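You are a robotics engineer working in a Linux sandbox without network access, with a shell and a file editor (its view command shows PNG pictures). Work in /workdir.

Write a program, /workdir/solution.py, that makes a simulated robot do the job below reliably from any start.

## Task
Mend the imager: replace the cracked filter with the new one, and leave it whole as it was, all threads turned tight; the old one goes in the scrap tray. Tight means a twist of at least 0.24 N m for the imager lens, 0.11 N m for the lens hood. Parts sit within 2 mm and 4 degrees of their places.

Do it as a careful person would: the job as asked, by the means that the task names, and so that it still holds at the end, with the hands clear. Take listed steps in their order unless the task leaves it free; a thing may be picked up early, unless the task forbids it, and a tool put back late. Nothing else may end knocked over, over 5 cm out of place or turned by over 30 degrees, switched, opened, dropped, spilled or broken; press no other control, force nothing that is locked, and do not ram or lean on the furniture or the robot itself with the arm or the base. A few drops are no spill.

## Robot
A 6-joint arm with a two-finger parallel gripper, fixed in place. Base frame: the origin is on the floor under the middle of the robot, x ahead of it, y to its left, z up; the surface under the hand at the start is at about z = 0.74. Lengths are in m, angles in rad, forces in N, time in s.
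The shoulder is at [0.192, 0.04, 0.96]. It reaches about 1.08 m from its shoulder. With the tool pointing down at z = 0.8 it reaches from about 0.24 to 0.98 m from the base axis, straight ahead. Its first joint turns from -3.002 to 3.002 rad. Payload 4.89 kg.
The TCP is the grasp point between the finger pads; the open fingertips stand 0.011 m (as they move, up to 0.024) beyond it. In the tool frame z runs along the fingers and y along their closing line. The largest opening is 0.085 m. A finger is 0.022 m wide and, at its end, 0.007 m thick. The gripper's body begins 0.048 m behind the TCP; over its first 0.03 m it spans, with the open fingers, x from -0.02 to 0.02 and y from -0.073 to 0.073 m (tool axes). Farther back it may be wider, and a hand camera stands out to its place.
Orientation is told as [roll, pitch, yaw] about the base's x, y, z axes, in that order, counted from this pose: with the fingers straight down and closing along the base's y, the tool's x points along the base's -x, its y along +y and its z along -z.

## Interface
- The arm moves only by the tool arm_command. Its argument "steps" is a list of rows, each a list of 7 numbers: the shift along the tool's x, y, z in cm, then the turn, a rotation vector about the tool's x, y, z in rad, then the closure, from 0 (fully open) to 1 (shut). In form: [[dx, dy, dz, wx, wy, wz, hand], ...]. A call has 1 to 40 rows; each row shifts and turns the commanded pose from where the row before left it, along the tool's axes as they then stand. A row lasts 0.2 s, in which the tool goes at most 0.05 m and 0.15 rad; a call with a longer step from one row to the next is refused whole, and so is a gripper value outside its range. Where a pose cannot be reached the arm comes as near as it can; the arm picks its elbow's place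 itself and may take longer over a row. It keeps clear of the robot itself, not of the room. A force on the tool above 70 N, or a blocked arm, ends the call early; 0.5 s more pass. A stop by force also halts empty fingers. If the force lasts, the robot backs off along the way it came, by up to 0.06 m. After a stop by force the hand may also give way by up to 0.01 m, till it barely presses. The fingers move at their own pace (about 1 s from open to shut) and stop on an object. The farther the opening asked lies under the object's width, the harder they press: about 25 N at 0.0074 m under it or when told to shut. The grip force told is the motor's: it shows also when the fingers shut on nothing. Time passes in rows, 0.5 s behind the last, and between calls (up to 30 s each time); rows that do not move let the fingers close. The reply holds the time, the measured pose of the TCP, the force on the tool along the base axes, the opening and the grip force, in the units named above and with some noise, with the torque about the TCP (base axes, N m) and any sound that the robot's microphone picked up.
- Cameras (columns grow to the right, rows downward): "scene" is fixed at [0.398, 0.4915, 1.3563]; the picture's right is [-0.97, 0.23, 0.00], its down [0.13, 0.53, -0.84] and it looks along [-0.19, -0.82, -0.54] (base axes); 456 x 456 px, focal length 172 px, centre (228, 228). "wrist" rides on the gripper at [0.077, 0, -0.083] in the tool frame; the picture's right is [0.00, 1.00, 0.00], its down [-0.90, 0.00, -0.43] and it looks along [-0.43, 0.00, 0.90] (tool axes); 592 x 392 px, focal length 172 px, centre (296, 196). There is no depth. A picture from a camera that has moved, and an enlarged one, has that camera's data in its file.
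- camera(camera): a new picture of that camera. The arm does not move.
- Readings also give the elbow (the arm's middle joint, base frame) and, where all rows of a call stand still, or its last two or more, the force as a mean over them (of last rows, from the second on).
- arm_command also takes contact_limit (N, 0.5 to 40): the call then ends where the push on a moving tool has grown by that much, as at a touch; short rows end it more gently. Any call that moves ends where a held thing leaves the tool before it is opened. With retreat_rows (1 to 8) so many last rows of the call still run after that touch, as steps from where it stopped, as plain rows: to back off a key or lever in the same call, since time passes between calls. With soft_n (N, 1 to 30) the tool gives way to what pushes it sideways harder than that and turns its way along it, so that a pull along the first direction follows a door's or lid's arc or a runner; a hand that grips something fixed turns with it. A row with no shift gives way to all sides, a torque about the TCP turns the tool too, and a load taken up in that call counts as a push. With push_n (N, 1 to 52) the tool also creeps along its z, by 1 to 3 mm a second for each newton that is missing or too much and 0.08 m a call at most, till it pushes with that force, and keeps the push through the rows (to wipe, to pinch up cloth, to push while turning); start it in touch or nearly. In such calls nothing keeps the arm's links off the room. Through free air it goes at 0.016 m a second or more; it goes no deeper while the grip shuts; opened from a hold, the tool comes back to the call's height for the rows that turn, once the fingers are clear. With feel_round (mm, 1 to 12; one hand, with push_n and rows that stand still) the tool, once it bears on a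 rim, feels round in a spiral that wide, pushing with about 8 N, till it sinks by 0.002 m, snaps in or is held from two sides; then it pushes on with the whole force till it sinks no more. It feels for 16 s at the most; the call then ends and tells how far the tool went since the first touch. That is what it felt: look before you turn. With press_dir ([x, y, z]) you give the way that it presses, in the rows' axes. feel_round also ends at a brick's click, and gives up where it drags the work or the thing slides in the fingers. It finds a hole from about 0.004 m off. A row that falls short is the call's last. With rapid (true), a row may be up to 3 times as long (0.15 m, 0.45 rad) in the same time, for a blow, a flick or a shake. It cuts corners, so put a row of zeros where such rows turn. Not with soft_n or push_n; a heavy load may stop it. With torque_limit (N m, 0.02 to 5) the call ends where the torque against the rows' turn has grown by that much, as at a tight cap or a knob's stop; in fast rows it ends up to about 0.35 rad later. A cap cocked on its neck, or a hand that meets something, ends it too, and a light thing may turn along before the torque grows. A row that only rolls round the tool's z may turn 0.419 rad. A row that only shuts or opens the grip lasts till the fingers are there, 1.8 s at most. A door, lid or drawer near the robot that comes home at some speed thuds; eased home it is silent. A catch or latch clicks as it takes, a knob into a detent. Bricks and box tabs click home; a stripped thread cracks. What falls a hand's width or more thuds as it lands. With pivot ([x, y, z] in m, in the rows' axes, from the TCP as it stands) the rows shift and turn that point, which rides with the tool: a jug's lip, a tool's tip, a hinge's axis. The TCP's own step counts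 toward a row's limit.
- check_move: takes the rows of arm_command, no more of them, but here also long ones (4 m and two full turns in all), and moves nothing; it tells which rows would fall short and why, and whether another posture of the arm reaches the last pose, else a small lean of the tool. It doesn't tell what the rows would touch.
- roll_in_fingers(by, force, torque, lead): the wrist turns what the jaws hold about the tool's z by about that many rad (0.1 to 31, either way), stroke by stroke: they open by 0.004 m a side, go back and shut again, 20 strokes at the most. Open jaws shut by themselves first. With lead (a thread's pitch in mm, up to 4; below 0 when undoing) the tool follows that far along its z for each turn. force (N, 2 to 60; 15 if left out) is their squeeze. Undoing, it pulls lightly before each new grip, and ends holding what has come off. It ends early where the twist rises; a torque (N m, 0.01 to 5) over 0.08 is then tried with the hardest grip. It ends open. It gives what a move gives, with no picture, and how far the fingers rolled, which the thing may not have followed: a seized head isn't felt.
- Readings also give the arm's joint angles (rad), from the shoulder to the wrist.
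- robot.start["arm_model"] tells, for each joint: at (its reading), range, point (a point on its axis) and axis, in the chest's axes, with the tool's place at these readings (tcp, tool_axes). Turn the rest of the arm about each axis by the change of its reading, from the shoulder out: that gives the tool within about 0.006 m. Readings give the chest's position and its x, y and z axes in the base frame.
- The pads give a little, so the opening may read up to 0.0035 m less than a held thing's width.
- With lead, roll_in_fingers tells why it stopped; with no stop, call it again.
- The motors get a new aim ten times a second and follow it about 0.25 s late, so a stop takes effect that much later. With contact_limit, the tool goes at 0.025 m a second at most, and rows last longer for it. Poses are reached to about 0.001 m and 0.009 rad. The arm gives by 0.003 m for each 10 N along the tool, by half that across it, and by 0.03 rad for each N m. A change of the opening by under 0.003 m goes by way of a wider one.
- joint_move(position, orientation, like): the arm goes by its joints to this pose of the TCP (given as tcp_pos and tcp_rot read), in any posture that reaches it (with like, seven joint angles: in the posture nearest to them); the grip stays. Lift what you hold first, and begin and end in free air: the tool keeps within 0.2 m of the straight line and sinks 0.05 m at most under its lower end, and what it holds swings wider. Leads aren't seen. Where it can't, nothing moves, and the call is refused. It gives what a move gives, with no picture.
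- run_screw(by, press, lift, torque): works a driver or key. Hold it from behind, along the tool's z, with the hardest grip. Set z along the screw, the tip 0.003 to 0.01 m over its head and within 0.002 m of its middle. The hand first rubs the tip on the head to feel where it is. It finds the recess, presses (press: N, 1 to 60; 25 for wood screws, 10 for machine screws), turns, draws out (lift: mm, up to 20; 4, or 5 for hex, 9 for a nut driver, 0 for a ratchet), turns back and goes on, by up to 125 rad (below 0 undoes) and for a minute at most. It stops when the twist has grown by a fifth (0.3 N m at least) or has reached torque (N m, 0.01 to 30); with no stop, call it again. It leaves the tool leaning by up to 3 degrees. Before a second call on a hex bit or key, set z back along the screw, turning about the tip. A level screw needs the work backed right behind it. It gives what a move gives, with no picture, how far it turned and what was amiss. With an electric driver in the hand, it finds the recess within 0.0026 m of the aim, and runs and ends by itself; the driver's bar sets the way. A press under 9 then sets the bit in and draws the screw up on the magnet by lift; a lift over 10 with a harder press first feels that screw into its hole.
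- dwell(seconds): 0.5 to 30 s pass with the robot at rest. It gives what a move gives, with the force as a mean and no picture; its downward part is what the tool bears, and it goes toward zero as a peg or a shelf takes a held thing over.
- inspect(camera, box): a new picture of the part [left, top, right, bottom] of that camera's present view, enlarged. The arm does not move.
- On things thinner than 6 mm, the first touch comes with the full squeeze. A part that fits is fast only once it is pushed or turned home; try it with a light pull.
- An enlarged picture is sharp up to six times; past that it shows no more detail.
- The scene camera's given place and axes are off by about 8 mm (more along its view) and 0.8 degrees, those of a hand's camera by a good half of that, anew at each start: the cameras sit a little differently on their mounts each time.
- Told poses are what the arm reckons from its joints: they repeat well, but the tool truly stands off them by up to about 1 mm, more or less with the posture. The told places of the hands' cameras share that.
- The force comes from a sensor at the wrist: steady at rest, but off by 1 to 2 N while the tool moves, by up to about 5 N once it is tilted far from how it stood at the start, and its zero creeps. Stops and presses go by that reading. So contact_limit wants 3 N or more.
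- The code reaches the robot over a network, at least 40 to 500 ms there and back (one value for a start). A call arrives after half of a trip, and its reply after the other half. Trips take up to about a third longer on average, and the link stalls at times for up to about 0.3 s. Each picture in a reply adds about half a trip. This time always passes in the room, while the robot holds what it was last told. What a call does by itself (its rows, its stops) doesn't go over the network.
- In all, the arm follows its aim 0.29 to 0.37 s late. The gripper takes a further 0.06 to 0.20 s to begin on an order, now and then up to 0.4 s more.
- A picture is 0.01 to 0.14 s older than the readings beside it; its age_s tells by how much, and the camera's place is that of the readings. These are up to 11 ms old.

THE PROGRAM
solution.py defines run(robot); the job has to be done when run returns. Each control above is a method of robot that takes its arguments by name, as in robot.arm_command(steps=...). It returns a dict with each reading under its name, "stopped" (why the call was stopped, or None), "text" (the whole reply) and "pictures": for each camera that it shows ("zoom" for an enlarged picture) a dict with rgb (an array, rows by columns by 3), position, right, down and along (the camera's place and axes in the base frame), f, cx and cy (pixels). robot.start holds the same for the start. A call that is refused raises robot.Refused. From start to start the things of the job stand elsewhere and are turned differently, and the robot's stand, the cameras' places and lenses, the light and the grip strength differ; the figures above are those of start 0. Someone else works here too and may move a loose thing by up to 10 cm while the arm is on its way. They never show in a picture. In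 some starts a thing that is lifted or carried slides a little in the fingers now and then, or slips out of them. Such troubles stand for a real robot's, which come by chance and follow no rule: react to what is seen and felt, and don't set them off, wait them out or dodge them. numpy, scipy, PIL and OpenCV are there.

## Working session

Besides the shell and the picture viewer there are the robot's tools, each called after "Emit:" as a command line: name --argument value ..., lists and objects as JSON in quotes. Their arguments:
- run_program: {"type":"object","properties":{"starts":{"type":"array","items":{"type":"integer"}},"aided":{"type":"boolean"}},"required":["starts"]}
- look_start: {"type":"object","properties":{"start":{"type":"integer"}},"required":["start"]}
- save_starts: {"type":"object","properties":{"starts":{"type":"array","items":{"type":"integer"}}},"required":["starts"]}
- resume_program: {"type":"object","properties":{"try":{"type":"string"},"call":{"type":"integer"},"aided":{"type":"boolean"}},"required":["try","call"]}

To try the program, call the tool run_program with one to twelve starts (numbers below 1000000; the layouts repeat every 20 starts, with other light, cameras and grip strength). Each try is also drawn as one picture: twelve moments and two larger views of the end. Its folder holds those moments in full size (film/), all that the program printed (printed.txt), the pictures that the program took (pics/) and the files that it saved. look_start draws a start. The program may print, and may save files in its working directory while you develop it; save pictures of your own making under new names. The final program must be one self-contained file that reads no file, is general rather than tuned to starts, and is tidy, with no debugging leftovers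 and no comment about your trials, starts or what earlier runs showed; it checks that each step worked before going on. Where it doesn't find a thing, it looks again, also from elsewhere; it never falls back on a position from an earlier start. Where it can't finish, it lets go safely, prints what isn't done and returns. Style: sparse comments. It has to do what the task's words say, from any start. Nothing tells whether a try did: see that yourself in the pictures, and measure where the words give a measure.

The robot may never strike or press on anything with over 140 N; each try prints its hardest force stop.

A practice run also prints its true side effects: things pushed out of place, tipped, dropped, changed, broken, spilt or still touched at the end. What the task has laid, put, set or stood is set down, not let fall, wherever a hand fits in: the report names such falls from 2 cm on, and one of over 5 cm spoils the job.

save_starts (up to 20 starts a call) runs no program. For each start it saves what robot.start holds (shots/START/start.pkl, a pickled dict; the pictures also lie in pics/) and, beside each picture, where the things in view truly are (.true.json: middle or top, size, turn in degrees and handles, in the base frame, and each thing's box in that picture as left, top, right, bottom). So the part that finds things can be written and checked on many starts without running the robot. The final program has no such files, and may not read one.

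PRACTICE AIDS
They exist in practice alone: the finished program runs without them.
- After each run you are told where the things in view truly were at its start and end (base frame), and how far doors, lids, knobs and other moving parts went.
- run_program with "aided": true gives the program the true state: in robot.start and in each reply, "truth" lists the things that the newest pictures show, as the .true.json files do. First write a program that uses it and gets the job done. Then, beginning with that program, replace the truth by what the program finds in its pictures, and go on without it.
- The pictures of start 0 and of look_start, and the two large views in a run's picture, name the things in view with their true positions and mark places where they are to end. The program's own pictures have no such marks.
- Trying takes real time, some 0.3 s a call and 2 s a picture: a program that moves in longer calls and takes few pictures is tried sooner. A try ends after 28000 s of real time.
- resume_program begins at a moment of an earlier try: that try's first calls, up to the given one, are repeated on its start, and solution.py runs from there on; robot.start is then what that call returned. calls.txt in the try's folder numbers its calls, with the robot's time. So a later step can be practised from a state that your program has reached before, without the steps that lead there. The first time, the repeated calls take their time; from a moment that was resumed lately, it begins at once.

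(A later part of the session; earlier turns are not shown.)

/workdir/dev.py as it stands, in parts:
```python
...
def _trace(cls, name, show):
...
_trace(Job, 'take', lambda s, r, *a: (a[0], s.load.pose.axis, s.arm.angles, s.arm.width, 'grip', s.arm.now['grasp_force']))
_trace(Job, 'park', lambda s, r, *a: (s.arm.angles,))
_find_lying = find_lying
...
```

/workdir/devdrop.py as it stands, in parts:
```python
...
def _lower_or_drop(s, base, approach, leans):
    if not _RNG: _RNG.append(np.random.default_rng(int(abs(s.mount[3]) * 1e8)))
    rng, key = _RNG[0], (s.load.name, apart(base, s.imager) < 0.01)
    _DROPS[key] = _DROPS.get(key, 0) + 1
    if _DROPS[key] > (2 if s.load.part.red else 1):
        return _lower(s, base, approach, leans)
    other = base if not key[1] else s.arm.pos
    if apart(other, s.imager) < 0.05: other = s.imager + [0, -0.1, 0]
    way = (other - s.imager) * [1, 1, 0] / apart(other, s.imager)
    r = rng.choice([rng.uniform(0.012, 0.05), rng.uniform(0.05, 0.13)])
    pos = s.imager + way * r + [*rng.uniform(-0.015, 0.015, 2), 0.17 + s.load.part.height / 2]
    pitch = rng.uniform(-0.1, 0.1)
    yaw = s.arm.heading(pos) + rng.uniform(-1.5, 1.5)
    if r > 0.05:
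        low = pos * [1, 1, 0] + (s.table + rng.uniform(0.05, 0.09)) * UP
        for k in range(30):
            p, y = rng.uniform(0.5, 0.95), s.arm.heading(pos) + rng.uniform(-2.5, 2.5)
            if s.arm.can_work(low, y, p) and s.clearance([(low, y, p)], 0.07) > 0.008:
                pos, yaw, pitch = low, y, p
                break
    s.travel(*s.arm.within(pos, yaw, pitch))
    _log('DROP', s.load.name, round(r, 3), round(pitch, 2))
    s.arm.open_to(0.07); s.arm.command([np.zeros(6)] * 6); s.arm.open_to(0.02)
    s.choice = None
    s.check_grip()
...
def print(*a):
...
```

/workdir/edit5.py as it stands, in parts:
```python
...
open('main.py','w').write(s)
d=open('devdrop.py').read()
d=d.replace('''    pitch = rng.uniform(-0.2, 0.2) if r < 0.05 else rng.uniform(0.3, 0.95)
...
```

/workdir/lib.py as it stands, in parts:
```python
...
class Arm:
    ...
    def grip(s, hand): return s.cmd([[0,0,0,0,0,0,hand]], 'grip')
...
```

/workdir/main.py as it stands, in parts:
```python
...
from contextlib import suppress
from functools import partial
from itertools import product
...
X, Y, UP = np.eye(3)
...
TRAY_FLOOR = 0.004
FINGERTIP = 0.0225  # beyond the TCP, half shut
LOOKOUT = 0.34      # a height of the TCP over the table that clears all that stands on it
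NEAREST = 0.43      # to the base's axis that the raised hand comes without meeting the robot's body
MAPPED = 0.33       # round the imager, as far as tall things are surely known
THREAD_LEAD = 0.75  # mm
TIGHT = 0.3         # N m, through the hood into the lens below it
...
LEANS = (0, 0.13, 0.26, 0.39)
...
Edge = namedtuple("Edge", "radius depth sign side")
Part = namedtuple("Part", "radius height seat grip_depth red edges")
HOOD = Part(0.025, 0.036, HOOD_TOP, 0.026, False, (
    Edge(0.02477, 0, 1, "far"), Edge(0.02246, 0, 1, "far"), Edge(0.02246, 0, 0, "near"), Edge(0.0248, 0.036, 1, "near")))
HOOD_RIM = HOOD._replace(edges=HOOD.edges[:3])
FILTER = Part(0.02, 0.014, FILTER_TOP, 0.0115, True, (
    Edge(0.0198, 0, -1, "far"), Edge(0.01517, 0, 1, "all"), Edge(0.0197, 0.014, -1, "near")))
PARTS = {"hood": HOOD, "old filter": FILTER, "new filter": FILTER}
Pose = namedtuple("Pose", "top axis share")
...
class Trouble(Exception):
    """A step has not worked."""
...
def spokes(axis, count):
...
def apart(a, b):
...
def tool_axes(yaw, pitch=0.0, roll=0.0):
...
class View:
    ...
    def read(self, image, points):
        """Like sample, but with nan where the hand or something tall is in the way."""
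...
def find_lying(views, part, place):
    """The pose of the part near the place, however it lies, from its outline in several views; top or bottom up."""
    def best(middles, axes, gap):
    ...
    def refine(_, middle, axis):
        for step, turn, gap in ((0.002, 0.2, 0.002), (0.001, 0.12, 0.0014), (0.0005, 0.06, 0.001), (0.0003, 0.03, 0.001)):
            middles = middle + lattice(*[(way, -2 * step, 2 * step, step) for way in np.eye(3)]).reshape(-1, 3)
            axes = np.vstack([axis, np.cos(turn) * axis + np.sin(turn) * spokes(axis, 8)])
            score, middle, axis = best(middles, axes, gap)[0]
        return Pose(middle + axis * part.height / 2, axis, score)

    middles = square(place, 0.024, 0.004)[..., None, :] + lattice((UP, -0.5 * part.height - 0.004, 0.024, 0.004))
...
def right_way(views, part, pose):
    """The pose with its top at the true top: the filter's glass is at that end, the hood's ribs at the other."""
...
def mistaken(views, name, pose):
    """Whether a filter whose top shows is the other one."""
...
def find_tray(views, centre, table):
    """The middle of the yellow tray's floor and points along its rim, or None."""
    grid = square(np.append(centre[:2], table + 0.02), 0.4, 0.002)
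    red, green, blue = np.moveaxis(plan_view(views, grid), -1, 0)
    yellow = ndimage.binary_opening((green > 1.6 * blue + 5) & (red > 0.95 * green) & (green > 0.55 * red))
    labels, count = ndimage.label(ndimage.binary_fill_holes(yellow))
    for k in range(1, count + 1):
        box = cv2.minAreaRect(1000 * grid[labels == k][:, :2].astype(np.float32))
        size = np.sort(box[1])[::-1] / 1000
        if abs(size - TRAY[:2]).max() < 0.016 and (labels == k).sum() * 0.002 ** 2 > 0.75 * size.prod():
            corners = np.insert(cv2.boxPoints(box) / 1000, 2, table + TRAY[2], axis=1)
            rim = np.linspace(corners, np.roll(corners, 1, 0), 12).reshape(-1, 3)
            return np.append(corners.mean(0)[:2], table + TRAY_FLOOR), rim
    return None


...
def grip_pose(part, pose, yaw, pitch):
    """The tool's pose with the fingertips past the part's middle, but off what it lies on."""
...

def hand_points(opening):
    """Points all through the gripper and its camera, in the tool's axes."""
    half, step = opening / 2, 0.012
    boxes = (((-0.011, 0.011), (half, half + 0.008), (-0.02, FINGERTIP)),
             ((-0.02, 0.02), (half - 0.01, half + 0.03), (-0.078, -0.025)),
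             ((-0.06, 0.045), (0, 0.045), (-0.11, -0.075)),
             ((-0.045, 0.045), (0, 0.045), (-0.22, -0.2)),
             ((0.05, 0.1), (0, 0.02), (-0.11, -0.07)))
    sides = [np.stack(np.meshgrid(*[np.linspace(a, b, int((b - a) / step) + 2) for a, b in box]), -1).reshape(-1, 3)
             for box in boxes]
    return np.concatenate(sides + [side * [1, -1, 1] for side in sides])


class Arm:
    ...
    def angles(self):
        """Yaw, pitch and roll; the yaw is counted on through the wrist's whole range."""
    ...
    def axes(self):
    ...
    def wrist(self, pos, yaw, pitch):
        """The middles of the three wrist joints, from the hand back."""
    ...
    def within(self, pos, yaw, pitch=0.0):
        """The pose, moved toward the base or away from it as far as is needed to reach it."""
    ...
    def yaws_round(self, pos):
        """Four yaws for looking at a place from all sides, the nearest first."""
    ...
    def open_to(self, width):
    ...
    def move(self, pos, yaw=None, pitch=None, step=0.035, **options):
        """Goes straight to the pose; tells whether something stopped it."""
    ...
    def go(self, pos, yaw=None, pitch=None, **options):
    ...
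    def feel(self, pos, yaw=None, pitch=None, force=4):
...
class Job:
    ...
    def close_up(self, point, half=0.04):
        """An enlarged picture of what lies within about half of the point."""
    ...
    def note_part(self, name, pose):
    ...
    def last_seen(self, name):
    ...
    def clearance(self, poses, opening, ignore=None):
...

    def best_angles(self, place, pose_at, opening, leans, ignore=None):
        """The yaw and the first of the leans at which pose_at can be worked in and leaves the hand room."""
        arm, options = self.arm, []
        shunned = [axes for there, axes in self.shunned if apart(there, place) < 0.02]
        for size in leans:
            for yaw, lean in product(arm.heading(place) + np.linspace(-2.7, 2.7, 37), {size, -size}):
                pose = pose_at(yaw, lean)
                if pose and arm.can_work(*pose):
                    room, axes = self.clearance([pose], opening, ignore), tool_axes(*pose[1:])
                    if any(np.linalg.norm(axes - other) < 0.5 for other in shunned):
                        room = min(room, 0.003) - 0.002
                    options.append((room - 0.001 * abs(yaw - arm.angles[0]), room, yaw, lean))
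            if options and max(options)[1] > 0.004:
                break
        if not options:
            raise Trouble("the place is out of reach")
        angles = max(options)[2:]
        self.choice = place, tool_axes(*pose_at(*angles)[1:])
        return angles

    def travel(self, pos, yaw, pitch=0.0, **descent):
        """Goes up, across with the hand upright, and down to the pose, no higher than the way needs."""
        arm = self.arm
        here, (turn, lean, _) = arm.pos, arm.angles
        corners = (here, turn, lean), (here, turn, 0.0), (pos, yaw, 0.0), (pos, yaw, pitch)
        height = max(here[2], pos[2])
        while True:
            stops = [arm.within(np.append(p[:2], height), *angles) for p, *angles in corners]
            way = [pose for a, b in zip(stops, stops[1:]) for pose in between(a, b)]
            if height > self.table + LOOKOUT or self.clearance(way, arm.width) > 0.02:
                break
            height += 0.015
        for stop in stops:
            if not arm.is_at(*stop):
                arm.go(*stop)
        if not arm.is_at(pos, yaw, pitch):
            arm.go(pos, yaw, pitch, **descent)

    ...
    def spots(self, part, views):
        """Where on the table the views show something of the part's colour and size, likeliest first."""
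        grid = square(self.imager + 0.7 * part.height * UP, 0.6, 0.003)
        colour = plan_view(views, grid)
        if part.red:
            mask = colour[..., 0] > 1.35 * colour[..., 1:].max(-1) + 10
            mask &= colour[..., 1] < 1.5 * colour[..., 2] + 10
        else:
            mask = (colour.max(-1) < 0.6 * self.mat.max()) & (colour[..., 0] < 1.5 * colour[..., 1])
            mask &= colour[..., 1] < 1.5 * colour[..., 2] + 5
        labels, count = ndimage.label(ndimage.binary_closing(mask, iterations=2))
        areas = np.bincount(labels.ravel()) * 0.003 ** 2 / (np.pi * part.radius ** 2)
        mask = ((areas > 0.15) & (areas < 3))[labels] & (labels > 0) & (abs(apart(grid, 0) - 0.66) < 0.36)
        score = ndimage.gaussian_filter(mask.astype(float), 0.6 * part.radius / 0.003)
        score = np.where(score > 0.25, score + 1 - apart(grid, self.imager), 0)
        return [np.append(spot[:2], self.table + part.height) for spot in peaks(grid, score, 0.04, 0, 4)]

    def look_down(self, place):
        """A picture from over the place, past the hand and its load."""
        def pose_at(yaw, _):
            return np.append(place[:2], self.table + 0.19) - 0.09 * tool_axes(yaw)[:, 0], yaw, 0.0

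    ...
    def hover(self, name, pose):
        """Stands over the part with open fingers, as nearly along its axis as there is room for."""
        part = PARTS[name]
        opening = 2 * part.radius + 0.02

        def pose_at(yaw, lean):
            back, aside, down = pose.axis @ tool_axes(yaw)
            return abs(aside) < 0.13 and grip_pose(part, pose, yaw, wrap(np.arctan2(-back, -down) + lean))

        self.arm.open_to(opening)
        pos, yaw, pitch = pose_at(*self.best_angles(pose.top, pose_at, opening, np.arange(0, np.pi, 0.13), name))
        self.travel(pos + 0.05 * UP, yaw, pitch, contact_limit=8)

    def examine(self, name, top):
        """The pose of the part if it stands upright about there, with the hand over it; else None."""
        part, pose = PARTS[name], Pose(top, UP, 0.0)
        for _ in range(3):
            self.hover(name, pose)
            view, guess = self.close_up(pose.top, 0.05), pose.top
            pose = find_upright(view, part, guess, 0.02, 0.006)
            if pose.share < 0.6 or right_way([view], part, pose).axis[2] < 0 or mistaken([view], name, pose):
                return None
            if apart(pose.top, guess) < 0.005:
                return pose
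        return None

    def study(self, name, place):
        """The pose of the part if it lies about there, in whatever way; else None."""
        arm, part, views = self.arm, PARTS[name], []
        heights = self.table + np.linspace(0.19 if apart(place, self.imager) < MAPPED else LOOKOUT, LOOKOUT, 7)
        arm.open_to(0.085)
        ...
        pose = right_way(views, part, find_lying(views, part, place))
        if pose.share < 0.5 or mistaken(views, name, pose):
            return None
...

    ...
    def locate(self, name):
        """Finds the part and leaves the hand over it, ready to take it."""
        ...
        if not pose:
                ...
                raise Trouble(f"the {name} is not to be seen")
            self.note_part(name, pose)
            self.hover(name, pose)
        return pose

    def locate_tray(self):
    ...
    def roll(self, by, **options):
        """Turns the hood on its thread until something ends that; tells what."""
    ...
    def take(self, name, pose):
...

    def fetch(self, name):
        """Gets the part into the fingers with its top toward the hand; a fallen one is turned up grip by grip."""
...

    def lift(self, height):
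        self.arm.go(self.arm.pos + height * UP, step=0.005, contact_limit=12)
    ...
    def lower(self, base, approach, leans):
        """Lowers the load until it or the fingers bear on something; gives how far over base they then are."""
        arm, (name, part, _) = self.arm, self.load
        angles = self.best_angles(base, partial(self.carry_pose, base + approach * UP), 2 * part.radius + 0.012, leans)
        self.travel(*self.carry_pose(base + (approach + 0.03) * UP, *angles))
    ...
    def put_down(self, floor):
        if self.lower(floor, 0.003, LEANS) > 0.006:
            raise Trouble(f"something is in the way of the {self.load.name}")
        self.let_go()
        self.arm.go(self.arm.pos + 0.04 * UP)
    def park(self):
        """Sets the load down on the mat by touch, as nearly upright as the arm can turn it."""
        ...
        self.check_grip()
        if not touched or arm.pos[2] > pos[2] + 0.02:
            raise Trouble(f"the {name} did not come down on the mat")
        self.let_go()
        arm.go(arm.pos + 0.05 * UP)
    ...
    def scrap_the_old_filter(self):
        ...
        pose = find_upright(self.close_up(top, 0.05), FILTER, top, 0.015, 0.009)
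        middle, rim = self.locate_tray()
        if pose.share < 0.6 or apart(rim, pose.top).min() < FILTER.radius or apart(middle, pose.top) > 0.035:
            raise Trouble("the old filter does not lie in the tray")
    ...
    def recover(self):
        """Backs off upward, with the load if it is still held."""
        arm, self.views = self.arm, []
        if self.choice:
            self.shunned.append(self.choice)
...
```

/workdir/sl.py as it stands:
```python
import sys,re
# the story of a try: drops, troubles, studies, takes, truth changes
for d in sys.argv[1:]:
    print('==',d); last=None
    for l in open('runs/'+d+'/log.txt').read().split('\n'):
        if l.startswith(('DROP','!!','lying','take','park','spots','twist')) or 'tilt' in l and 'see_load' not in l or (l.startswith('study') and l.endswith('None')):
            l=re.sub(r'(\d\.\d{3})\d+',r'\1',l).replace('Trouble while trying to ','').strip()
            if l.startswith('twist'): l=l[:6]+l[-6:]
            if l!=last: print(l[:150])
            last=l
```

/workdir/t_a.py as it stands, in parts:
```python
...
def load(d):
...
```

View /workdir/v/a.png

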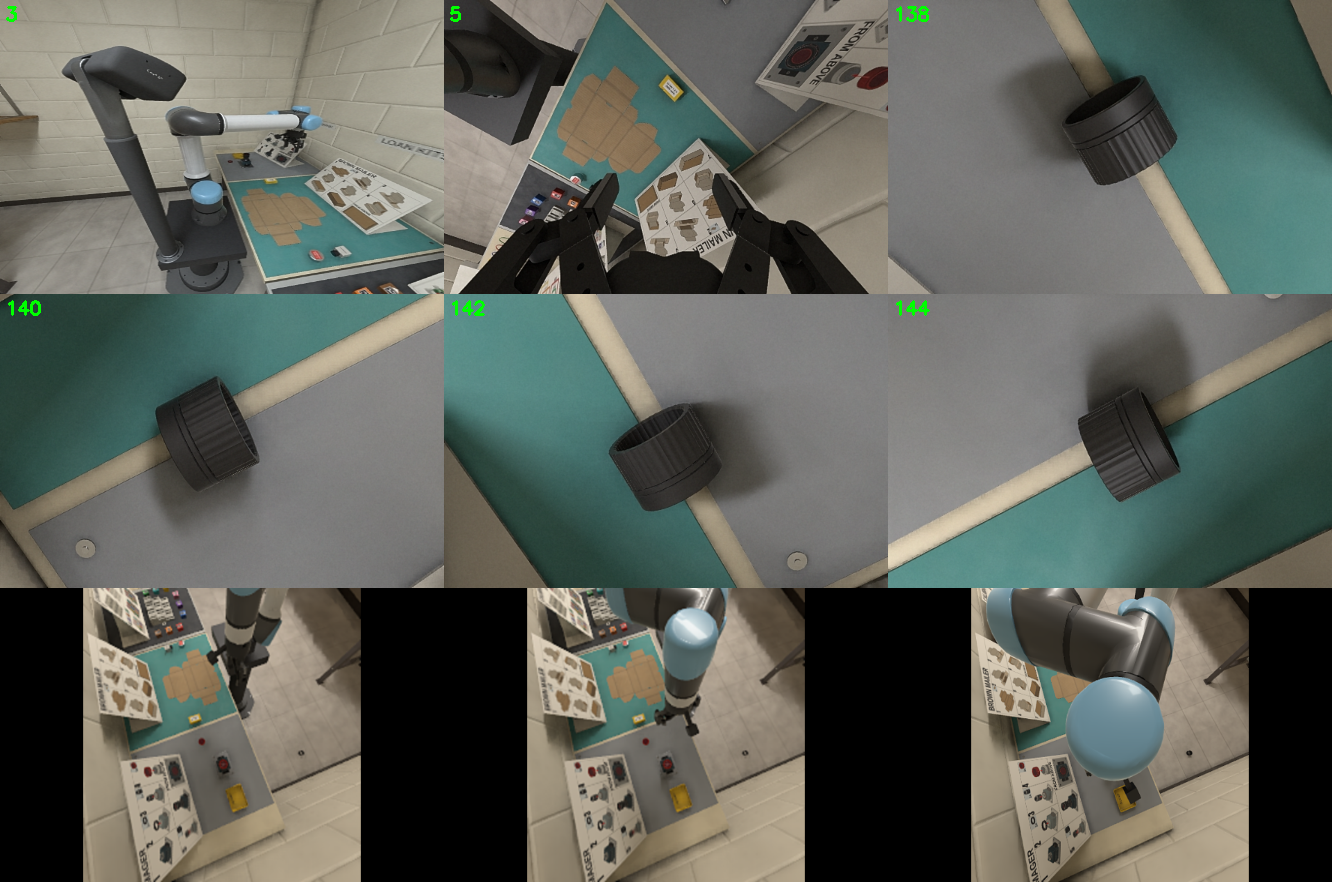

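```bash
cd /workdir && cat > edit6.py <<'E'
s=open('main.py').read()
def rep(a,b,count=1):
    global s
    assert s.count(a)==count,(s.count(a),a)
    s=s.replace(a,b)
def between(a,b,new):
    global s
    i=s.index(a); j=s.index(b,i)
    s=s[:i]+new+s[j:]
rep('''THREAD_LEAD = 0.75''','''GAP = 0.006         # between a part and each open finger
THREAD_LEAD = 0.75''')
rep('''MAPPED = 0.33       # round the imager, as far as tall things are surely known
''','''MAPPED = 0.37       # round the imager, as far as tall things are known and no wall stands
ROAMED = 0.82       # round the base, likewise free at the lookout's height
''')
rep('''    """Points all through the gripper and its camera, in the tool's axes."""
    half, step = opening / 2, 0.012
    boxes = (((-0.011, 0.011), (half, half + 0.008), (-0.02, FINGERTIP)),
''','''    """Points all through the gripper, its camera and what the fingers sweep as they shut, in the tool's axes."""
    half, step = opening / 2, 0.008
    boxes = (((-0.011, 0.011), (half - GAP, half + 0.008), (-0.02, FINGERTIP)),
''')
rep('''def hand_points(opening):''','''@lru_cache
def hand_points(opening):''')
rep('from functools import partial','from functools import lru_cache, partial')
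rep('''            rim = np.linspace(corners, np.roll(corners, 1, 0), 12).reshape(-1, 3)
            return np.append(corners.mean(0)[:2], table + TRAY_FLOOR), rim
''','''            rim, middle = np.linspace(corners, np.roll(corners, 1, 0), 24).reshape(-1, 3), corners.mean(0)
            return np.append(middle[:2], table + TRAY_FLOOR), np.concatenate([rim, middle + 0.91 * (rim - middle)])
''')
rep('''    def best_angles(''','''    def outside(self, points):
        return np.minimum(apart(points, 0) - ROAMED, apart(points, self.imager) - MAPPED)

    def room(self, pose, opening, ignore=None):
        """The clearance at a pose, also from the bounds of the known room."""
        pos, yaw, pitch = pose
        return min(self.clearance([pose], opening, ignore), -self.outside(self.arm.wrist(*pose)).max() - 0.03,
                   0.02 - self.outside(pos + hand_points(opening) @ tool_axes(yaw, pitch).T).max())

    def best_angles(''')
rep('room, axes = self.clearance([pose], opening, ignore), ','room, axes = self.room(pose, opening, ignore), ')
rep('options.append((room - 0.001 * abs(yaw - arm.angles[0]), room, yaw, lean))','options.append((room - 0.001 * (abs(yaw - arm.angles[0]) + size), room, yaw, lean))')
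rep('''(labels > 0) & (abs(apart(grid, 0) - 0.66) < 0.36)
''','''(labels > 0)
        mask &= (apart(grid, 0) > 0.33) & (self.outside(grid) < -0.03)
''')
between('        heights = self.table + np.linspace(0.19','        if pose.share < 0.5 or mistaken','''        heights = self.table + np.linspace(0.19 if apart(place, self.imager) < MAPPED - 0.1 else LOOKOUT, LOOKOUT, 7)
        arm.open_to(0.085)
        for yaw in arm.yaws_round(place):
            stands = (arm.within(np.append(place[:2], z) + 0.04 * tool_axes(yaw)[:, 0], yaw) for z in heights)
            stand = next((stand for stand in stands if self.room(stand, 0.085) > 0.02), None)
            if stand:
                self.travel(*stand)
                views.append(self.close_up(place, 0.065))
        if len(views) < 2:
            return None
        pose = right_way(views, part, find_lying(views, part, place))
''')
rep('if pose.share < 0.5 or mistaken(views','if pose.share < 0.45 or mistaken(views')
rep('''            score, middle, axis = best(middles, axes, gap)[0]
''','''            score, middle, axis = best(middles, axes, gap)[0]
        axis = UP if axis[2] > np.cos(0.13) else axis
''')
rep('opening = 2 * part.radius + 0.02\n','opening = part.opening\n')
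rep('2 * part.radius + 0.012','part.opening',3)
rep('''Part = namedtuple("Part", "radius height seat grip_depth red edges")
''','''

class Part(namedtuple("Part", "radius height seat grip_depth red edges")):
    @property
    def opening(self):
        return 2 * (self.radius + GAP)


''')
rep('''        opening = part.opening

        def pose_at''','''
        def pose_at''')
rep('''        self.arm.open_to(opening)
        pos, yaw, pitch = pose_at(*self.best_angles(pose.top, pose_at, opening, np.arange(0, np.pi, 0.13), name))
''','''        self.arm.open_to(part.opening)
        pos, yaw, pitch = pose_at(*self.best_angles(pose.top, pose_at, part.opening, np.arange(0, np.pi, 0.13), name))
''')
between('    def fetch(','    def lift(','''    def cornered(self, name, pose):
        """Whether the part lies in the tray with no room for the fingers beside it."""
        part, middle = PARTS[name], self.last_seen("tray")
        room = self.clearance([grip_pose(part, pose, *self.arm.angles[:2])], part.opening, name)
        return middle is not None and 0.008 < apart(pose.top, middle) < 0.045 and room < 0.003

    def slide(self, name, goal):
        """Draws the part along with the shut fingertips in its mouth."""
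        arm, top = self.arm, self.last_seen(name)
        self.travel(top + (FINGERTIP + 0.03) * UP, arm.angles[0])
        arm.open_to(0)
        arm.feel(top + (FINGERTIP - 0.006) * UP, force=3)
        arm.move(np.append(goal[:2], arm.pos[2]), step=0.003, contact_limit=8)
        arm.go(arm.pos + 0.04 * UP)
        self.note_part(name, Pose(np.append(goal[:2], top[2]), UP, 0.0))
        self.locate_tray()

    def fetch(self, name):
        """Gets the part into the fingers with its top toward the hand; a fallen one is turned up grip by grip."""
        for _ in range(6):
            if not self.load:
                pose = self.locate(name)
                if self.cornered(name, pose):
                    self.slide(name, self.last_seen("tray"))
                    continue
                self.take(name, pose)
            if -self.load.pose.axis[2] > np.cos(0.44):
                return
            self.park()
        raise Trouble(f"the {name} cannot be gripped upright")

''')
rep('''            self.note_part(name, pose)
            self.hover(name, pose)
        return pose
''','''            self.hover(name, pose)
        self.note_part(name, pose)
        return pose
''')
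rep('''        if self.lower(floor, 0.003, LEANS) > 0.006:
''','''        if self.lower(floor, 0.003, LEANS) > 0.006:
            self.views = []
''')
rep('''        if not touched or arm.pos[2] > pos[2] + 0.02:
''','''        if not touched or arm.pos[2] > pos[2] + 0.02:
            self.views = []
''')
rep('''        arm, self.views = self.arm, []
        if self.choice''','''        arm = self.arm
        if self.choice''')
rep('apart(rim, pose.top).min() < FILTER.radius or apart(middle, pose.top) > 0.035','apart(middle, pose.top) > 0.035 or pose.top[2] > middle[2] + FILTER.height + 0.006')
rep('middle, rim = self.locate_tray()','middle, _ = self.locate_tray()')
open('main.py','w').write(s)

d=open('devdrop.py').read()
d=d.replace('''    s.travel(*s.arm.within(pos, yaw, pitch))
''','''    if s.load.part.red and rng.uniform() < 0.4:
        rim = s.things['tray'][1]; corner = rim[rng.integers(4)]; mid = s.things['tray'][0]
        pos = np.append((mid + rng.uniform(0.3, 0.5) * (corner - mid))[:2], s.table + 0.055); pitch = 0; r = -1
        if s.load.name == 'new filter': pos[:2] = (s.imager + 0.066 * spokes(UP, 50)[rng.integers(50)])[:2]; pos[2] += 0.03
        yaw, pitch = s.best_angles(pos, lambda y, p: (pos, y, p), 0.07, LEANS)
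        s.travel(pos, yaw, pitch)
    else: s.travel(*s.arm.within(pos, yaw, pitch))
''')
d=d.replace("r = rng.choice([rng.uniform(0.012, 0.05), rng.uniform(0.05, 0.13)])","r = rng.uniform(0.012, 0.05) if s.load.part.red and rng.uniform() < 0.4 else rng.uniform(0.08, 0.13)")
d=d.replace("    pitch = rng.uniform(-0.1, 0.1)\n","    pitch = rng.uniform(-0.1, 0.1)\n    if r > 0.05: pos[2] = max(pos[2], s.table + 0.17)\n")
open('devdrop.py','w').write(d)
e=open('dev.py').read()
e=e.replace("_trace(Job, 'park'","_trace(Job, 'slide', lambda s, r, *a: a)\n_trace(Job, 'park'")
open('dev.py','w').write(e)
E
python3 edit6.py; sed -i "s/'DROP','!!'/'DROP','slide','!!'/" sl.py; cat main.py dev.py devdrop.py > solution.py; python3 -c "
import solution,time,numpy as np
print(len(solution.hand_points(0.052)), solution.HOOD_RIM.opening)"; grep -n "0.17 + " devdrop.py
```

```text
3212 0.062
15:    pos = s.imager + way * r + [*rng.uniform(-0.015, 0.015, 2), 0.17 + s.load.part.height / 2]
```

Emit:
run_program --starts '[212,213,214,215,216,219]' --aided true

```text
start 212: the program crashed; ended at 749 s after 361 calls; force stops 0; side effects: ir hood is still touched; picture: runs/023_start212/film.png
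truly, at the start (base frame, m): new filter middle [0.503, 0.517, 0.747], turned 150.0 degrees; lamp ring middle [0.494, 0.635, 0.803], turned -90.0 degrees; imager lens middle [0.494, 0.635, 0.832], turned -90.0 degrees; lens hood middle [0.494, 0.635, 0.864], turned -90.0 degrees; cracked filter middle [0.494, 0.635, 0.861], turned -90.0 degrees; scrap tray inside top [0.398, 0.621, 0.744], turned 94.0 degrees; brown mailer left back ear middle [0.513, 0.18, 0.741], turned to 0.0 degrees (shut 90.0, open 0.0); brown mailer left lid wing middle [0.592, 0.172, 0.741], turned to 0.0 degrees (shut 90.0, open 0.0); brown mailer left outer wall middle [0.438, 0.187, 0.741], turned to -0.0 degrees (shut 90.0, open 0.0); brown mailer left wall top middle [0.438, 0.215, 0.741], turned to -0.0 degrees (shut 90.0, open 0.0); brown mailer back wall middle [0.515, 0.065, 0.741], turned to -0.0 degrees (shut 90.0, open 0.0); brown mailer left inner wall middle [0.438, 0.243, 0.741], turned to 0.0 degrees (shut 90.0, open 0.0); brown mailer lid middle [0.591, 0.065, 0.741], turned to -0.0 degrees (shut 90.0, open 0.0); loan battery middle [0.564, 0.333, 0.753], turned -2.0 degrees; brown mailer middle [0.438, 0.065, 0.741], turned -90.0 degrees; brown mailer left front ear middle [0.363, 0.18, 0.741], turned to -0.0 degrees (shut 90.0, open 0.0)
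truly, at the end (base frame, m): new filter middle [0.494, 0.635, 0.861], turned 24.0 degrees; lamp ring middle [0.494, 0.635, 0.803], turned -90.0 degrees; imager lens middle [0.494, 0.635, 0.832], turned -90.0 degrees; lens hood middle [0.473, 0.712, 0.764], turned 120.0 degrees; cracked filter middle [0.397, 0.621, 0.751], turned 149.0 degrees; scrap tray inside top [0.396, 0.62, 0.744], turned 93.0 degrees; scrap tray middle [0.396, 0.62, 0.753], turned -87.0 degrees; leaflet middle [0.712, 0.749, 0.873], turned -102.0 degrees
truly, parts that move: brown mailer left back ear turns from 90 (shut) to 0 (open) degrees: 0 at the start, 0 to 0 on the way, 0 at the end; brown mailer left lid wing turns from 90 (shut) to 0 (open) degrees: 0 at the start, 0 to 0 on the way, 0 at the end; brown mailer left outer wall turns from 90 (shut) to 0 (open) degrees: -0 at the start, -0 to -0 on the way, -0 at the end; brown mailer left wall top turns from 90 (shut) to 0 (open) degrees: -0 at the start, -0 to -0 on the way, -0 at the end; brown mailer back wall turns from 90 (shut) to 0 (open) degrees: -0 at the start, -0 to -0 on the way, -0 at the end; brown mailer left inner wall turns from 90 (shut) to 0 (open) degrees: 0 at the start, 0 to 0 on the way, 0 at the end; brown mailer lid turns from 90 (shut) to 0 (open) degrees: -0 at the start, -0 to -0 on the way, -0 at the end; brown mailer left front ear turns from 90 (shut) to 0 (open) degrees: -0 at the start, -0 to -0 on the way, -0 at the end
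Traceback (most recent call last):
  File "solution.py", line 1244, in run
    _run(spy)
    ~~~~^^^^^
  File "solution.py", line 1296, in _run
    try: _run1(robot)
         ~~~~~^^^^^^^
  File "solution.py", line 1172, in run
    while steps and job.attempt(steps[0], 5):
                    ~~~~~~~~~~~^^^^^^^^^^^^^
  File "solution.py", line 1140, in attempt
    step()
    ~~~~^^
  File "solution.py", line 1131, in screw_the_hood_on
    self.fit(0.0023, 0.021, 0.002)
    ~~~~~~~~^^^^^^^^^^^^^^^^^^^^^^
  File "solution.py", line 1055, in fit
    if self.lower(top - part.height * UP, approach, [0]) > tolerance:
       ^^^^^^^^^^^^^^^^^^^^^^^^^^^^^^^^^^^^^^^^^^^^^^^^^^^^^^^^^^^^^
TypeError: '>' not supported between instances of 'NoneType' and 'float'

start 213: the program ran to its end; ended at 1206 s after 538 calls; force stops 0; side effects: none; picture: runs/023_start213/film.png
truly, at the start (base frame, m): new filter middle [0.548, 0.566, 0.747], turned -40.0 degrees; lamp ring middle [0.444, 0.585, 0.803], turned -90.0 degrees; imager lens middle [0.444, 0.585, 0.832], turned -90.0 degrees; lens hood middle [0.444, 0.585, 0.864], turned -90.0 degrees; cracked filter middle [0.444, 0.585, 0.861], turned -90.0 degrees; scrap tray inside top [0.434, 0.76, 0.744], turned 90.0 degrees; scrap tray middle [0.434, 0.76, 0.753], turned -90.0 degrees
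truly, at the end (base frame, m): new filter middle [0.444, 0.585, 0.861], turned 146.0 degrees; lamp ring middle [0.444, 0.585, 0.803], turned -90.0 degrees; imager lens middle [0.444, 0.585, 0.832], turned -90.0 degrees; lens hood middle [0.444, 0.585, 0.864], turned -146.0 degrees; cracked filter middle [0.435, 0.761, 0.751], turned -98.0 degrees; scrap tray inside top [0.435, 0.761, 0.744], turned 91.0 degrees; scrap tray middle [0.435, 0.761, 0.753], turned -89.0 degrees; leaflet middle [0.748, 0.627, 0.873], turned -100.0 degrees
truly, parts that move: brown mailer left inner wall turns from 90 (shut) to 0 (open) degrees: 0 at the start, 0 to 0 on the way, 0 at the end; brown mailer left wall top turns from 90 (shut) to 0 (open) degrees: -0 at the start, -0 to -0 on the way, -0 at the end; brown mailer left outer wall turns from 90 (shut) to 0 (open) degrees: -0 at the start, -0 to -0 on the way, -0 at the end; brown mailer left front ear turns from 90 (shut) to 0 (open) degrees: -0 at the start, -0 to -0 on the way, -0 at the end; brown mailer left back ear turns from 90 (shut) to 0 (open) degrees: 0 at the start, 0 to 0 on the way, 0 at the end; brown mailer left lid wing turns from 90 (shut) to 0 (open) degrees: 0 at the start, 0 to 0 on the way, 0 at the end; brown mailer back wall turns from 90 (shut) to 0 (open) degrees: -0 at the start, -0 to -0 on the way, -0 at the end

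start 214: the program ran to its end; ended at 1522 s after 647 calls; force stops 0; side effects: none; picture: runs/023_start214/film.png
truly, at the start (base frame, m): new filter middle [0.457, 0.494, 0.747], turned -180.0 degrees; lamp ring middle [0.394, 0.635, 0.803], turned -90.0 degrees; imager lens middle [0.394, 0.635, 0.832], turned -90.0 degrees; lens hood middle [0.394, 0.635, 0.864], turned -90.0 degrees
truly, at the end (base frame, m): new filter middle [0.394, 0.635, 0.861], turned 154.0 degrees; lamp ring middle [0.394, 0.635, 0.803], turned -90.0 degrees; imager lens middle [0.394, 0.635, 0.832], turned -90.0 degrees; lens hood middle [0.394, 0.635, 0.864], turned 93.0 degrees; cracked filter middle [0.379, 0.82, 0.751], turned -54.0 degrees; scrap tray inside top [0.379, 0.819, 0.744], turned 86.0 degrees; scrap tray middle [0.379, 0.819, 0.753], turned -94.0 degrees; leaflet middle [0.692, 0.755, 0.873], turned -70.0 degrees
truly, parts that move: brown mailer left inner wall turns from 90 (shut) to 0 (open) degrees: 0 at the start, 0 to 0 on the way, 0 at the end; brown mailer left wall top turns from 90 (shut) to 0 (open) degrees: -0 at the start, -0 to -0 on the way, -0 at the end; brown mailer left outer wall turns from 90 (shut) to 0 (open) degrees: -0 at the start, -0 to -0 on the way, -0 at the end; brown mailer left back ear turns from 90 (shut) to 0 (open) degrees: 0 at the start, 0 to 0 on the way, 0 at the end; brown mailer left front ear turns from 90 (shut) to 0 (open) degrees: -0 at the start, -0 to -0 on the way, -0 at the end; brown mailer left lid wing turns from 90 (shut) to 0 (open) degrees: 0 at the start, 0 to 0 on the way, 0 at the end; brown mailer front wall turns from 90 (shut) to 0 (open) degrees: 0 at the start,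 0 to 0 on the way, 0 at the end; brown mailer back wall turns from 90 (shut) to 0 (open) degrees: -0 at the start, -0 to -0 on the way, -0 at the end

start 215: the program ran to its end; ended at 352 s after 170 calls; force stops 0; side effects: ir cracked was dropped, not set down; picture: runs/023_start215/film.png
truly, at the start (base frame, m): new filter middle [0.271, 0.491, 0.747], turned -44.0 degrees; lamp ring middle [0.394, 0.635, 0.803], turned -90.0 degrees; imager lens middle [0.394, 0.635, 0.832], turned -90.0 degrees; lens hood middle [0.394, 0.635, 0.864], turned -90.0 degrees; cracked filter middle [0.394, 0.635, 0.861], turned -90.0 degrees; scrap tray inside top [0.384, 0.81, 0.744], turned 90.0 degrees; loan battery middle [0.464, 0.333, 0.753], turned -2.0 degrees; leaflet middle [0.632, 0.54, 0.873], turned -91.0 degrees; brown mailer left inner wall middle [0.338, 0.243, 0.741], turned to 0.0 degrees (shut 90.0, open 0.0); brown mailer left wall top middle [0.338, 0.215, 0.741], turned to -0.0 degrees (shut 90.0, open 0.0); brown mailer left back ear middle [0.413, 0.18, 0.741], turned to 0.0 degrees (shut 90.0, open 0.0); brown mailer left outer wall middle [0.338, 0.187, 0.741], turned to -0.0 degrees (shut 90.0, open 0.0); brown mailer left lid wing middle [0.492, 0.172, 0.741], turned to 0.0 degrees (shut 90.0, open 0.0)
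truly, at the end (base frame, m): new filter middle [0.271, 0.491, 0.747], turned -44.0 degrees; lamp ring middle [0.394, 0.635, 0.803], turned -90.0 degrees; imager lens middle [0.394, 0.635, 0.832], turned -90.0 degrees; lens hood middle [0.446, 0.487, 0.758], turned -4.0 degrees; cracked filter middle [0.333, 1.025, 0.758], turned -56.0 degrees; scrap tray inside top [0.384, 0.81, 0.744], turned 90.0 degrees; scrap tray middle [0.384, 0.81, 0.753], turned -90.0 degrees
truly, parts that move: brown mailer left inner wall turns from 90 (shut) to 0 (open) degrees: 0 at the start, 0 to 0 on the way, 0 at the end; brown mailer left wall top turns from 90 (shut) to 0 (open) degrees: -0 at the start, -0 to -0 on the way, -0 at the end; brown mailer left back ear turns from 90 (shut) to 0 (open) degrees: 0 at the start, 0 to 0 on the way, 0 at the end; brown mailer left outer wall turns from 90 (shut) to 0 (open) degrees: -0 at the start, -0 to -0 on the way, -0 at the end; brown mailer left lid wing turns from 90 (shut) to 0 (open) degrees: 0 at the start, 0 to 0 on the way, 0 at the end; brown mailer left front ear turns from 90 (shut) to 0 (open) degrees: -0 at the start, -0 to -0 on the way, -0 at the end; brown mailer back wall turns from 90 (shut) to 0 (open) degrees: -0 at the start, -0 to -0 on the way, -0 at the end; brown mailer lid turns from 90 (shut) to 0 (open) degrees: -0 at the start, -0 to -0 on the way, -0 at the end
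LOST

start 216: the program ran to its end; ended at 1211 s after 504 calls; force stops 0; side effects: none; picture: runs/023_start216/film.png
truly, at the start (base frame, m): new filter middle [0.411, 0.533, 0.747], turned -100.0 degrees; lamp ring middle [0.444, 0.685, 0.803], turned -90.0 degrees; imager lens middle [0.444, 0.685, 0.832], turned -90.0 degrees; lens hood middle [0.444, 0.685, 0.864], turned -90.0 degrees
truly, at the end (base frame, m): new filter middle [0.444, 0.685, 0.861], turned 168.0 degrees; lamp ring middle [0.444, 0.685, 0.803], turned -90.0 degrees; imager lens middle [0.444, 0.685, 0.832], turned -90.0 degrees; lens hood middle [0.444, 0.685, 0.864], turned -108.0 degrees; cracked filter middle [0.43, 0.891, 0.751], turned -114.0 degrees; scrap tray inside top [0.431, 0.892, 0.744], turned 102.0 degrees; leaflet middle [0.695, 0.725, 0.873], turned -96.0 degrees; scrap tray middle [0.431, 0.892, 0.753], turned -78.0 degrees
truly, parts that move: brown mailer left inner wall turns from 90 (shut) to 0 (open) degrees: 0 at the start, 0 to 0 on the way, 0 at the end; brown mailer left wall top turns from 90 (shut) to 0 (open) degrees: -0 at the start, -0 to -0 on the way, -0 at the end; brown mailer left outer wall turns from 90 (shut) to 0 (open) degrees: -0 at the start, -0 to -0 on the way, -0 at the end; brown mailer left front ear turns from 90 (shut) to 0 (open) degrees: -0 at the start, -0 to -0 on the way, -0 at the end; brown mailer left back ear turns from 90 (shut) to 0 (open) degrees: 0 at the start, 0 to 0 on the way, 0 at the end; brown mailer left lid wing turns from 90 (shut) to 0 (open) degrees: 0 at the start, 0 to 0 on the way, 0 at the end; brown mailer lid turns from 90 (shut) to 0 (open) degrees: -0 at the start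, -0 to -0 on the way, -0 at the end; brown mailer back wall turns from 90 (shut) to 0 (open) degrees: -0 at the start, -0 to -0 on the way, -0 at the end

start 219: the program ran to its end; ended at 1034 s after 497 calls; force stops 0; side effects: none; picture: runs/023_start219/film.png
truly, at the start (base frame, m): new filter middle [0.34, 0.475, 0.747], turned -70.0 degrees; lamp ring middle [0.444, 0.635, 0.803], turned -90.0 degrees; imager lens middle [0.444, 0.635, 0.832], turned -90.0 degrees; lens hood middle [0.444, 0.635, 0.864], turned -90.0 degrees; scrap tray inside top [0.434, 0.81, 0.744], turned 90.0 degrees
truly, at the end (base frame, m): new filter middle [0.444, 0.635, 0.861], turned -23.0 degrees; lamp ring middle [0.444, 0.635, 0.803], turned -90.0 degrees; imager lens middle [0.444, 0.635, 0.832], turned -90.0 degrees; lens hood middle [0.444, 0.635, 0.864], turned -105.0 degrees; cracked filter middle [0.434, 0.811, 0.751], turned 75.0 degrees; scrap tray inside top [0.435, 0.81, 0.744], turned 91.0 degrees; leaflet middle [0.654, 0.609, 0.873], turned -109.0 degrees; scrap tray middle [0.435, 0.81, 0.753], turned -89.0 degrees; loan battery middle [0.514, 0.333, 0.753], turned -2.0 degrees
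truly, parts that move: brown mailer left inner wall turns from 90 (shut) to 0 (open) degrees: 0 at the start, 0 to 0 on the way, 0 at the end; brown mailer left wall top turns from 90 (shut) to 0 (open) degrees: -0 at the start, -0 to -0 on the way, -0 at the end; brown mailer left outer wall turns from 90 (shut) to 0 (open) degrees: -0 at the start, -0 to -0 on the way, -0 at the end; brown mailer left front ear turns from 90 (shut) to 0 (open) degrees: -0 at the start, -0 to -0 on the way, -0 at the end; brown mailer left back ear turns from 90 (shut) to 0 (open) degrees: 0 at the start, 0 to 0 on the way, 0 at the end; brown mailer left lid wing turns from 90 (shut) to 0 (open) degrees: 0 at the start, 0 to 0 on the way, 0 at the end; brown mailer front wall turns from 90 (shut) to 0 (open) degrees: 0 at the start, 0 to 0 on the way, 0 at the end; brown mailer back wall turns from 90 (shut) to 0 (open) degrees: -0 at the start, -0 to -0 on the way, -0 at the end
```

```bash
cd /workdir; python3 sl.py 023_start212 | tail -8 | cut -c1-150; tail -5 runs/023_start212/log.txt | cut -c1-200; python3 sl.py 023_start215 | tail -12 | cut -c1-150; for s in 212 213 214 216 219; do echo "== $s"; python3 sl.py 023_start$s | grep -v "^spots\|^study\|^take\|^park" | awk '/^DROP/{printf "\n%s:", $0; getline; getline; sub(/.*t=[0-9.]+/,""); printf "%s", substr($0,1,60); next} /^lying/{printf " L%s", $NF; next} /^slide/{printf " SLIDE"; next} /^!!/{printf " !!%s", substr($0,index($0,":"),60); next} /^twist/{printf " %s",$0}'; echo; done
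```

```text
take new filter [-0.258 -0.092 -0.961] [-0.204 0.133 -0.007] 0.040 grip 44.7
[336] zoom t=700.7 new filter [0.495, 0.635, 0.898] tilt 5;
[338] zoom t=703.0 new filter [0.493, 0.635, 0.882] tilt 3;
[341] zoom t=706.7 new filter [0.494, 0.635, 0.866] tilt 3;
[343] zoom t=712.9 new filter [0.494, 0.634, 0.862] tilt 3;
[346] zoom t=716.0 new filter [0.494, 0.635, 0.861] tilt 0;
take hood [-0.007 0.005 -1. ] [-0.04 -0.004 -0.002] 0.049 grip 44.2
DROP hood 0.084 0.69
best_angles [0.403 0.7982 0.7751] [-0.04 0. ]
 [351] zoom t=727.4
rim H [0.4032 0.7977 0.7753] [0. 0. 1.] 0.91
take hood [-0.007 0.005 -1. ] [-0.04 -0.004 -0.002] 0.0499 grip 44.2
DROP hood 0.084 0.69
[99] zoom t=241.0 lens hood [0.446, 0.487, 0.774] tilt 0;
[102] zoom t=244.3 lens hood [0.446, 0.487, 0.758] tilt 0;
take old filter [ 0.130 0.003 -0.991] [3. 0.132 0.002] 0.039 grip 28.8
DROP old filter 0.023 0.02
!! scrap the old filter: the old filter is not in the fingers
[126] wrist t=283.9 cracked filter [0.333, 1.025, 0.758] tilt 90;
spots [[0.271, 0.491, 0.754]]
lying F [0.394 0.635 0.868] [0.411 0.611 0.889] [-0.998 0.052 -0.012] 91 0.14
study old filter [0.394 0.635 0.868] None
spots [[0.271, 0.491, 0.754]]
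spots [[0.274, 0.491, 0.754]]
spots [[0.271, 0.491, 0.754]]
== 212

DROP hood 0.102 0.94: new filter [0.505, 0.515, 0.747] tilt 0; lens hood [0.47, 0 L0.62
DROP old filter -1 0: cracked filter [0.418, 0.604, 0.751] tilt 0; L0.86 SLIDE
DROP old filter 0.116 0.01: cracked filter [0.385, 0.591, 0.751] tilt 180; scrap tray [ L0.84 SLIDE L0.9
DROP new filter 0.043 0.09: new filter [0.462, 0.502, 0.747] tilt 0; L0.92
DROP new filter -1 0: new filter [0.539, 0.581, 0.753] tilt 19; L0.95
DROP hood 0.084 0.69:DROP hood 0.084 0.69
== 213

DROP hood 0.102 0.6: lens hood [0.369, 0.543, 0.758] tilt 0; L0.65 !!: stopped in row 2: the held thing left the tool; the comman L0.74
DROP old filter -1 0: cracked filter [0.454, 0.785, 0.751] tilt 0; L0.84 SLIDE
DROP old filter 0.107 0.69: cracked filter [0.54, 0.659, 0.747] tilt 0; scrap tray [0.4 L0.92 !!: stopped in row 3: the held thing left the tool; the comman L0.91
DROP new filter -1 0: new filter [0.415, 0.663, 0.752] tilt 15; L0.93
DROP new filter 0.111 0.65: new filter [0.473, 0.684, 0.747] tilt 180; scrap tray [0.43 L0.86 L0.92 L0.84 !!: stopped in row 3: the held thing left the tool; the comman L0.92
DROP hood 0.083 0.94: lens hood [0.403, 0.524, 0.769] tilt 38; L0.62 twist 5 0.32
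== 214

DROP hood 0.088 -0.04: lens hood [0.223, 0.412, 0.765] tilt 90; L0.67
DROP old filter 0.02 0.07: cracked filter [0.411, 0.848, 0.763] tilt 135; scrap tray [ L0.94 SLIDE L0.91 SLIDE L0.92 SLIDE L0.84 SLIDE L0.9
DROP old filter 0.029 0.03: cracked filter [0.309, 0.799, 0.747] tilt 0; L0.86 !!: the fingers met something on their way down to the old fil
DROP new filter -1 0: new filter [0.443, 0.604, 0.76] tilt 127; L0.86 L0.85
DROP new filter 0.016 -0.08: new filter [0.448, 0.377, 0.747] tilt 180; L0.88 L0.88
DROP hood 0.107 0.65: lens hood [0.484, 0.627, 0.758] tilt 0; L0.71 !!: the fingers met something on their way down to the hood L0.73 twist 6 0.51
== 216

DROP hood 0.115 0.56: lens hood [0.347, 0.572, 0.758] tilt 0; L0.75 !!: the hood is not in the fingers L0.75
DROP old filter 0.097 0.66: cracked filter [0.542, 0.758, 0.747] tilt 180; L0.92
DROP old filter 0.039 0.08: cracked filter [0.509, 0.723, 0.747] tilt 180; scrap tray [ L0.87 !!: the old filter met nothing to stand on
DROP new filter 0.085 0.57: new filter [0.321, 0.636, 0.747] tilt 180; L0.92 !!: the new filter is not in the fingers L0.92
DROP new filter 0.083 0.88: new filter [0.322, 0.616, 0.747] tilt 180; L0.92 L0.82
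DROP hood 0.108 0.62: lens hood [0.449, 0.595, 0.758] tilt 0; L0.74 twist 2 0.48
== 219

DROP hood 0.097 0.53: lens hood [0.372, 0.672, 0.762] tilt 9; L0.65
DROP old filter -1 0: cracked filter [0.451, 0.783, 0.751] tilt 0; scrap tray [0. L0.85 SLIDE
DROP old filter 0.083 0.62: cracked filter [0.534, 0.716, 0.747] tilt 180; L0.92
DROP new filter -1 0: new filter [0.345, 0.672, 0.747] tilt 0; lens hood [0.322,  L0.84
DROP new filter -1 0: new filter [0.335, 0.683, 0.747] tilt 180; L0.88 L0.91 L0.82
DROP hood 0.122 0.95: lens hood [0.354, 0.578, 0.758] tilt 0; L0.7 twist 6 0.54
```

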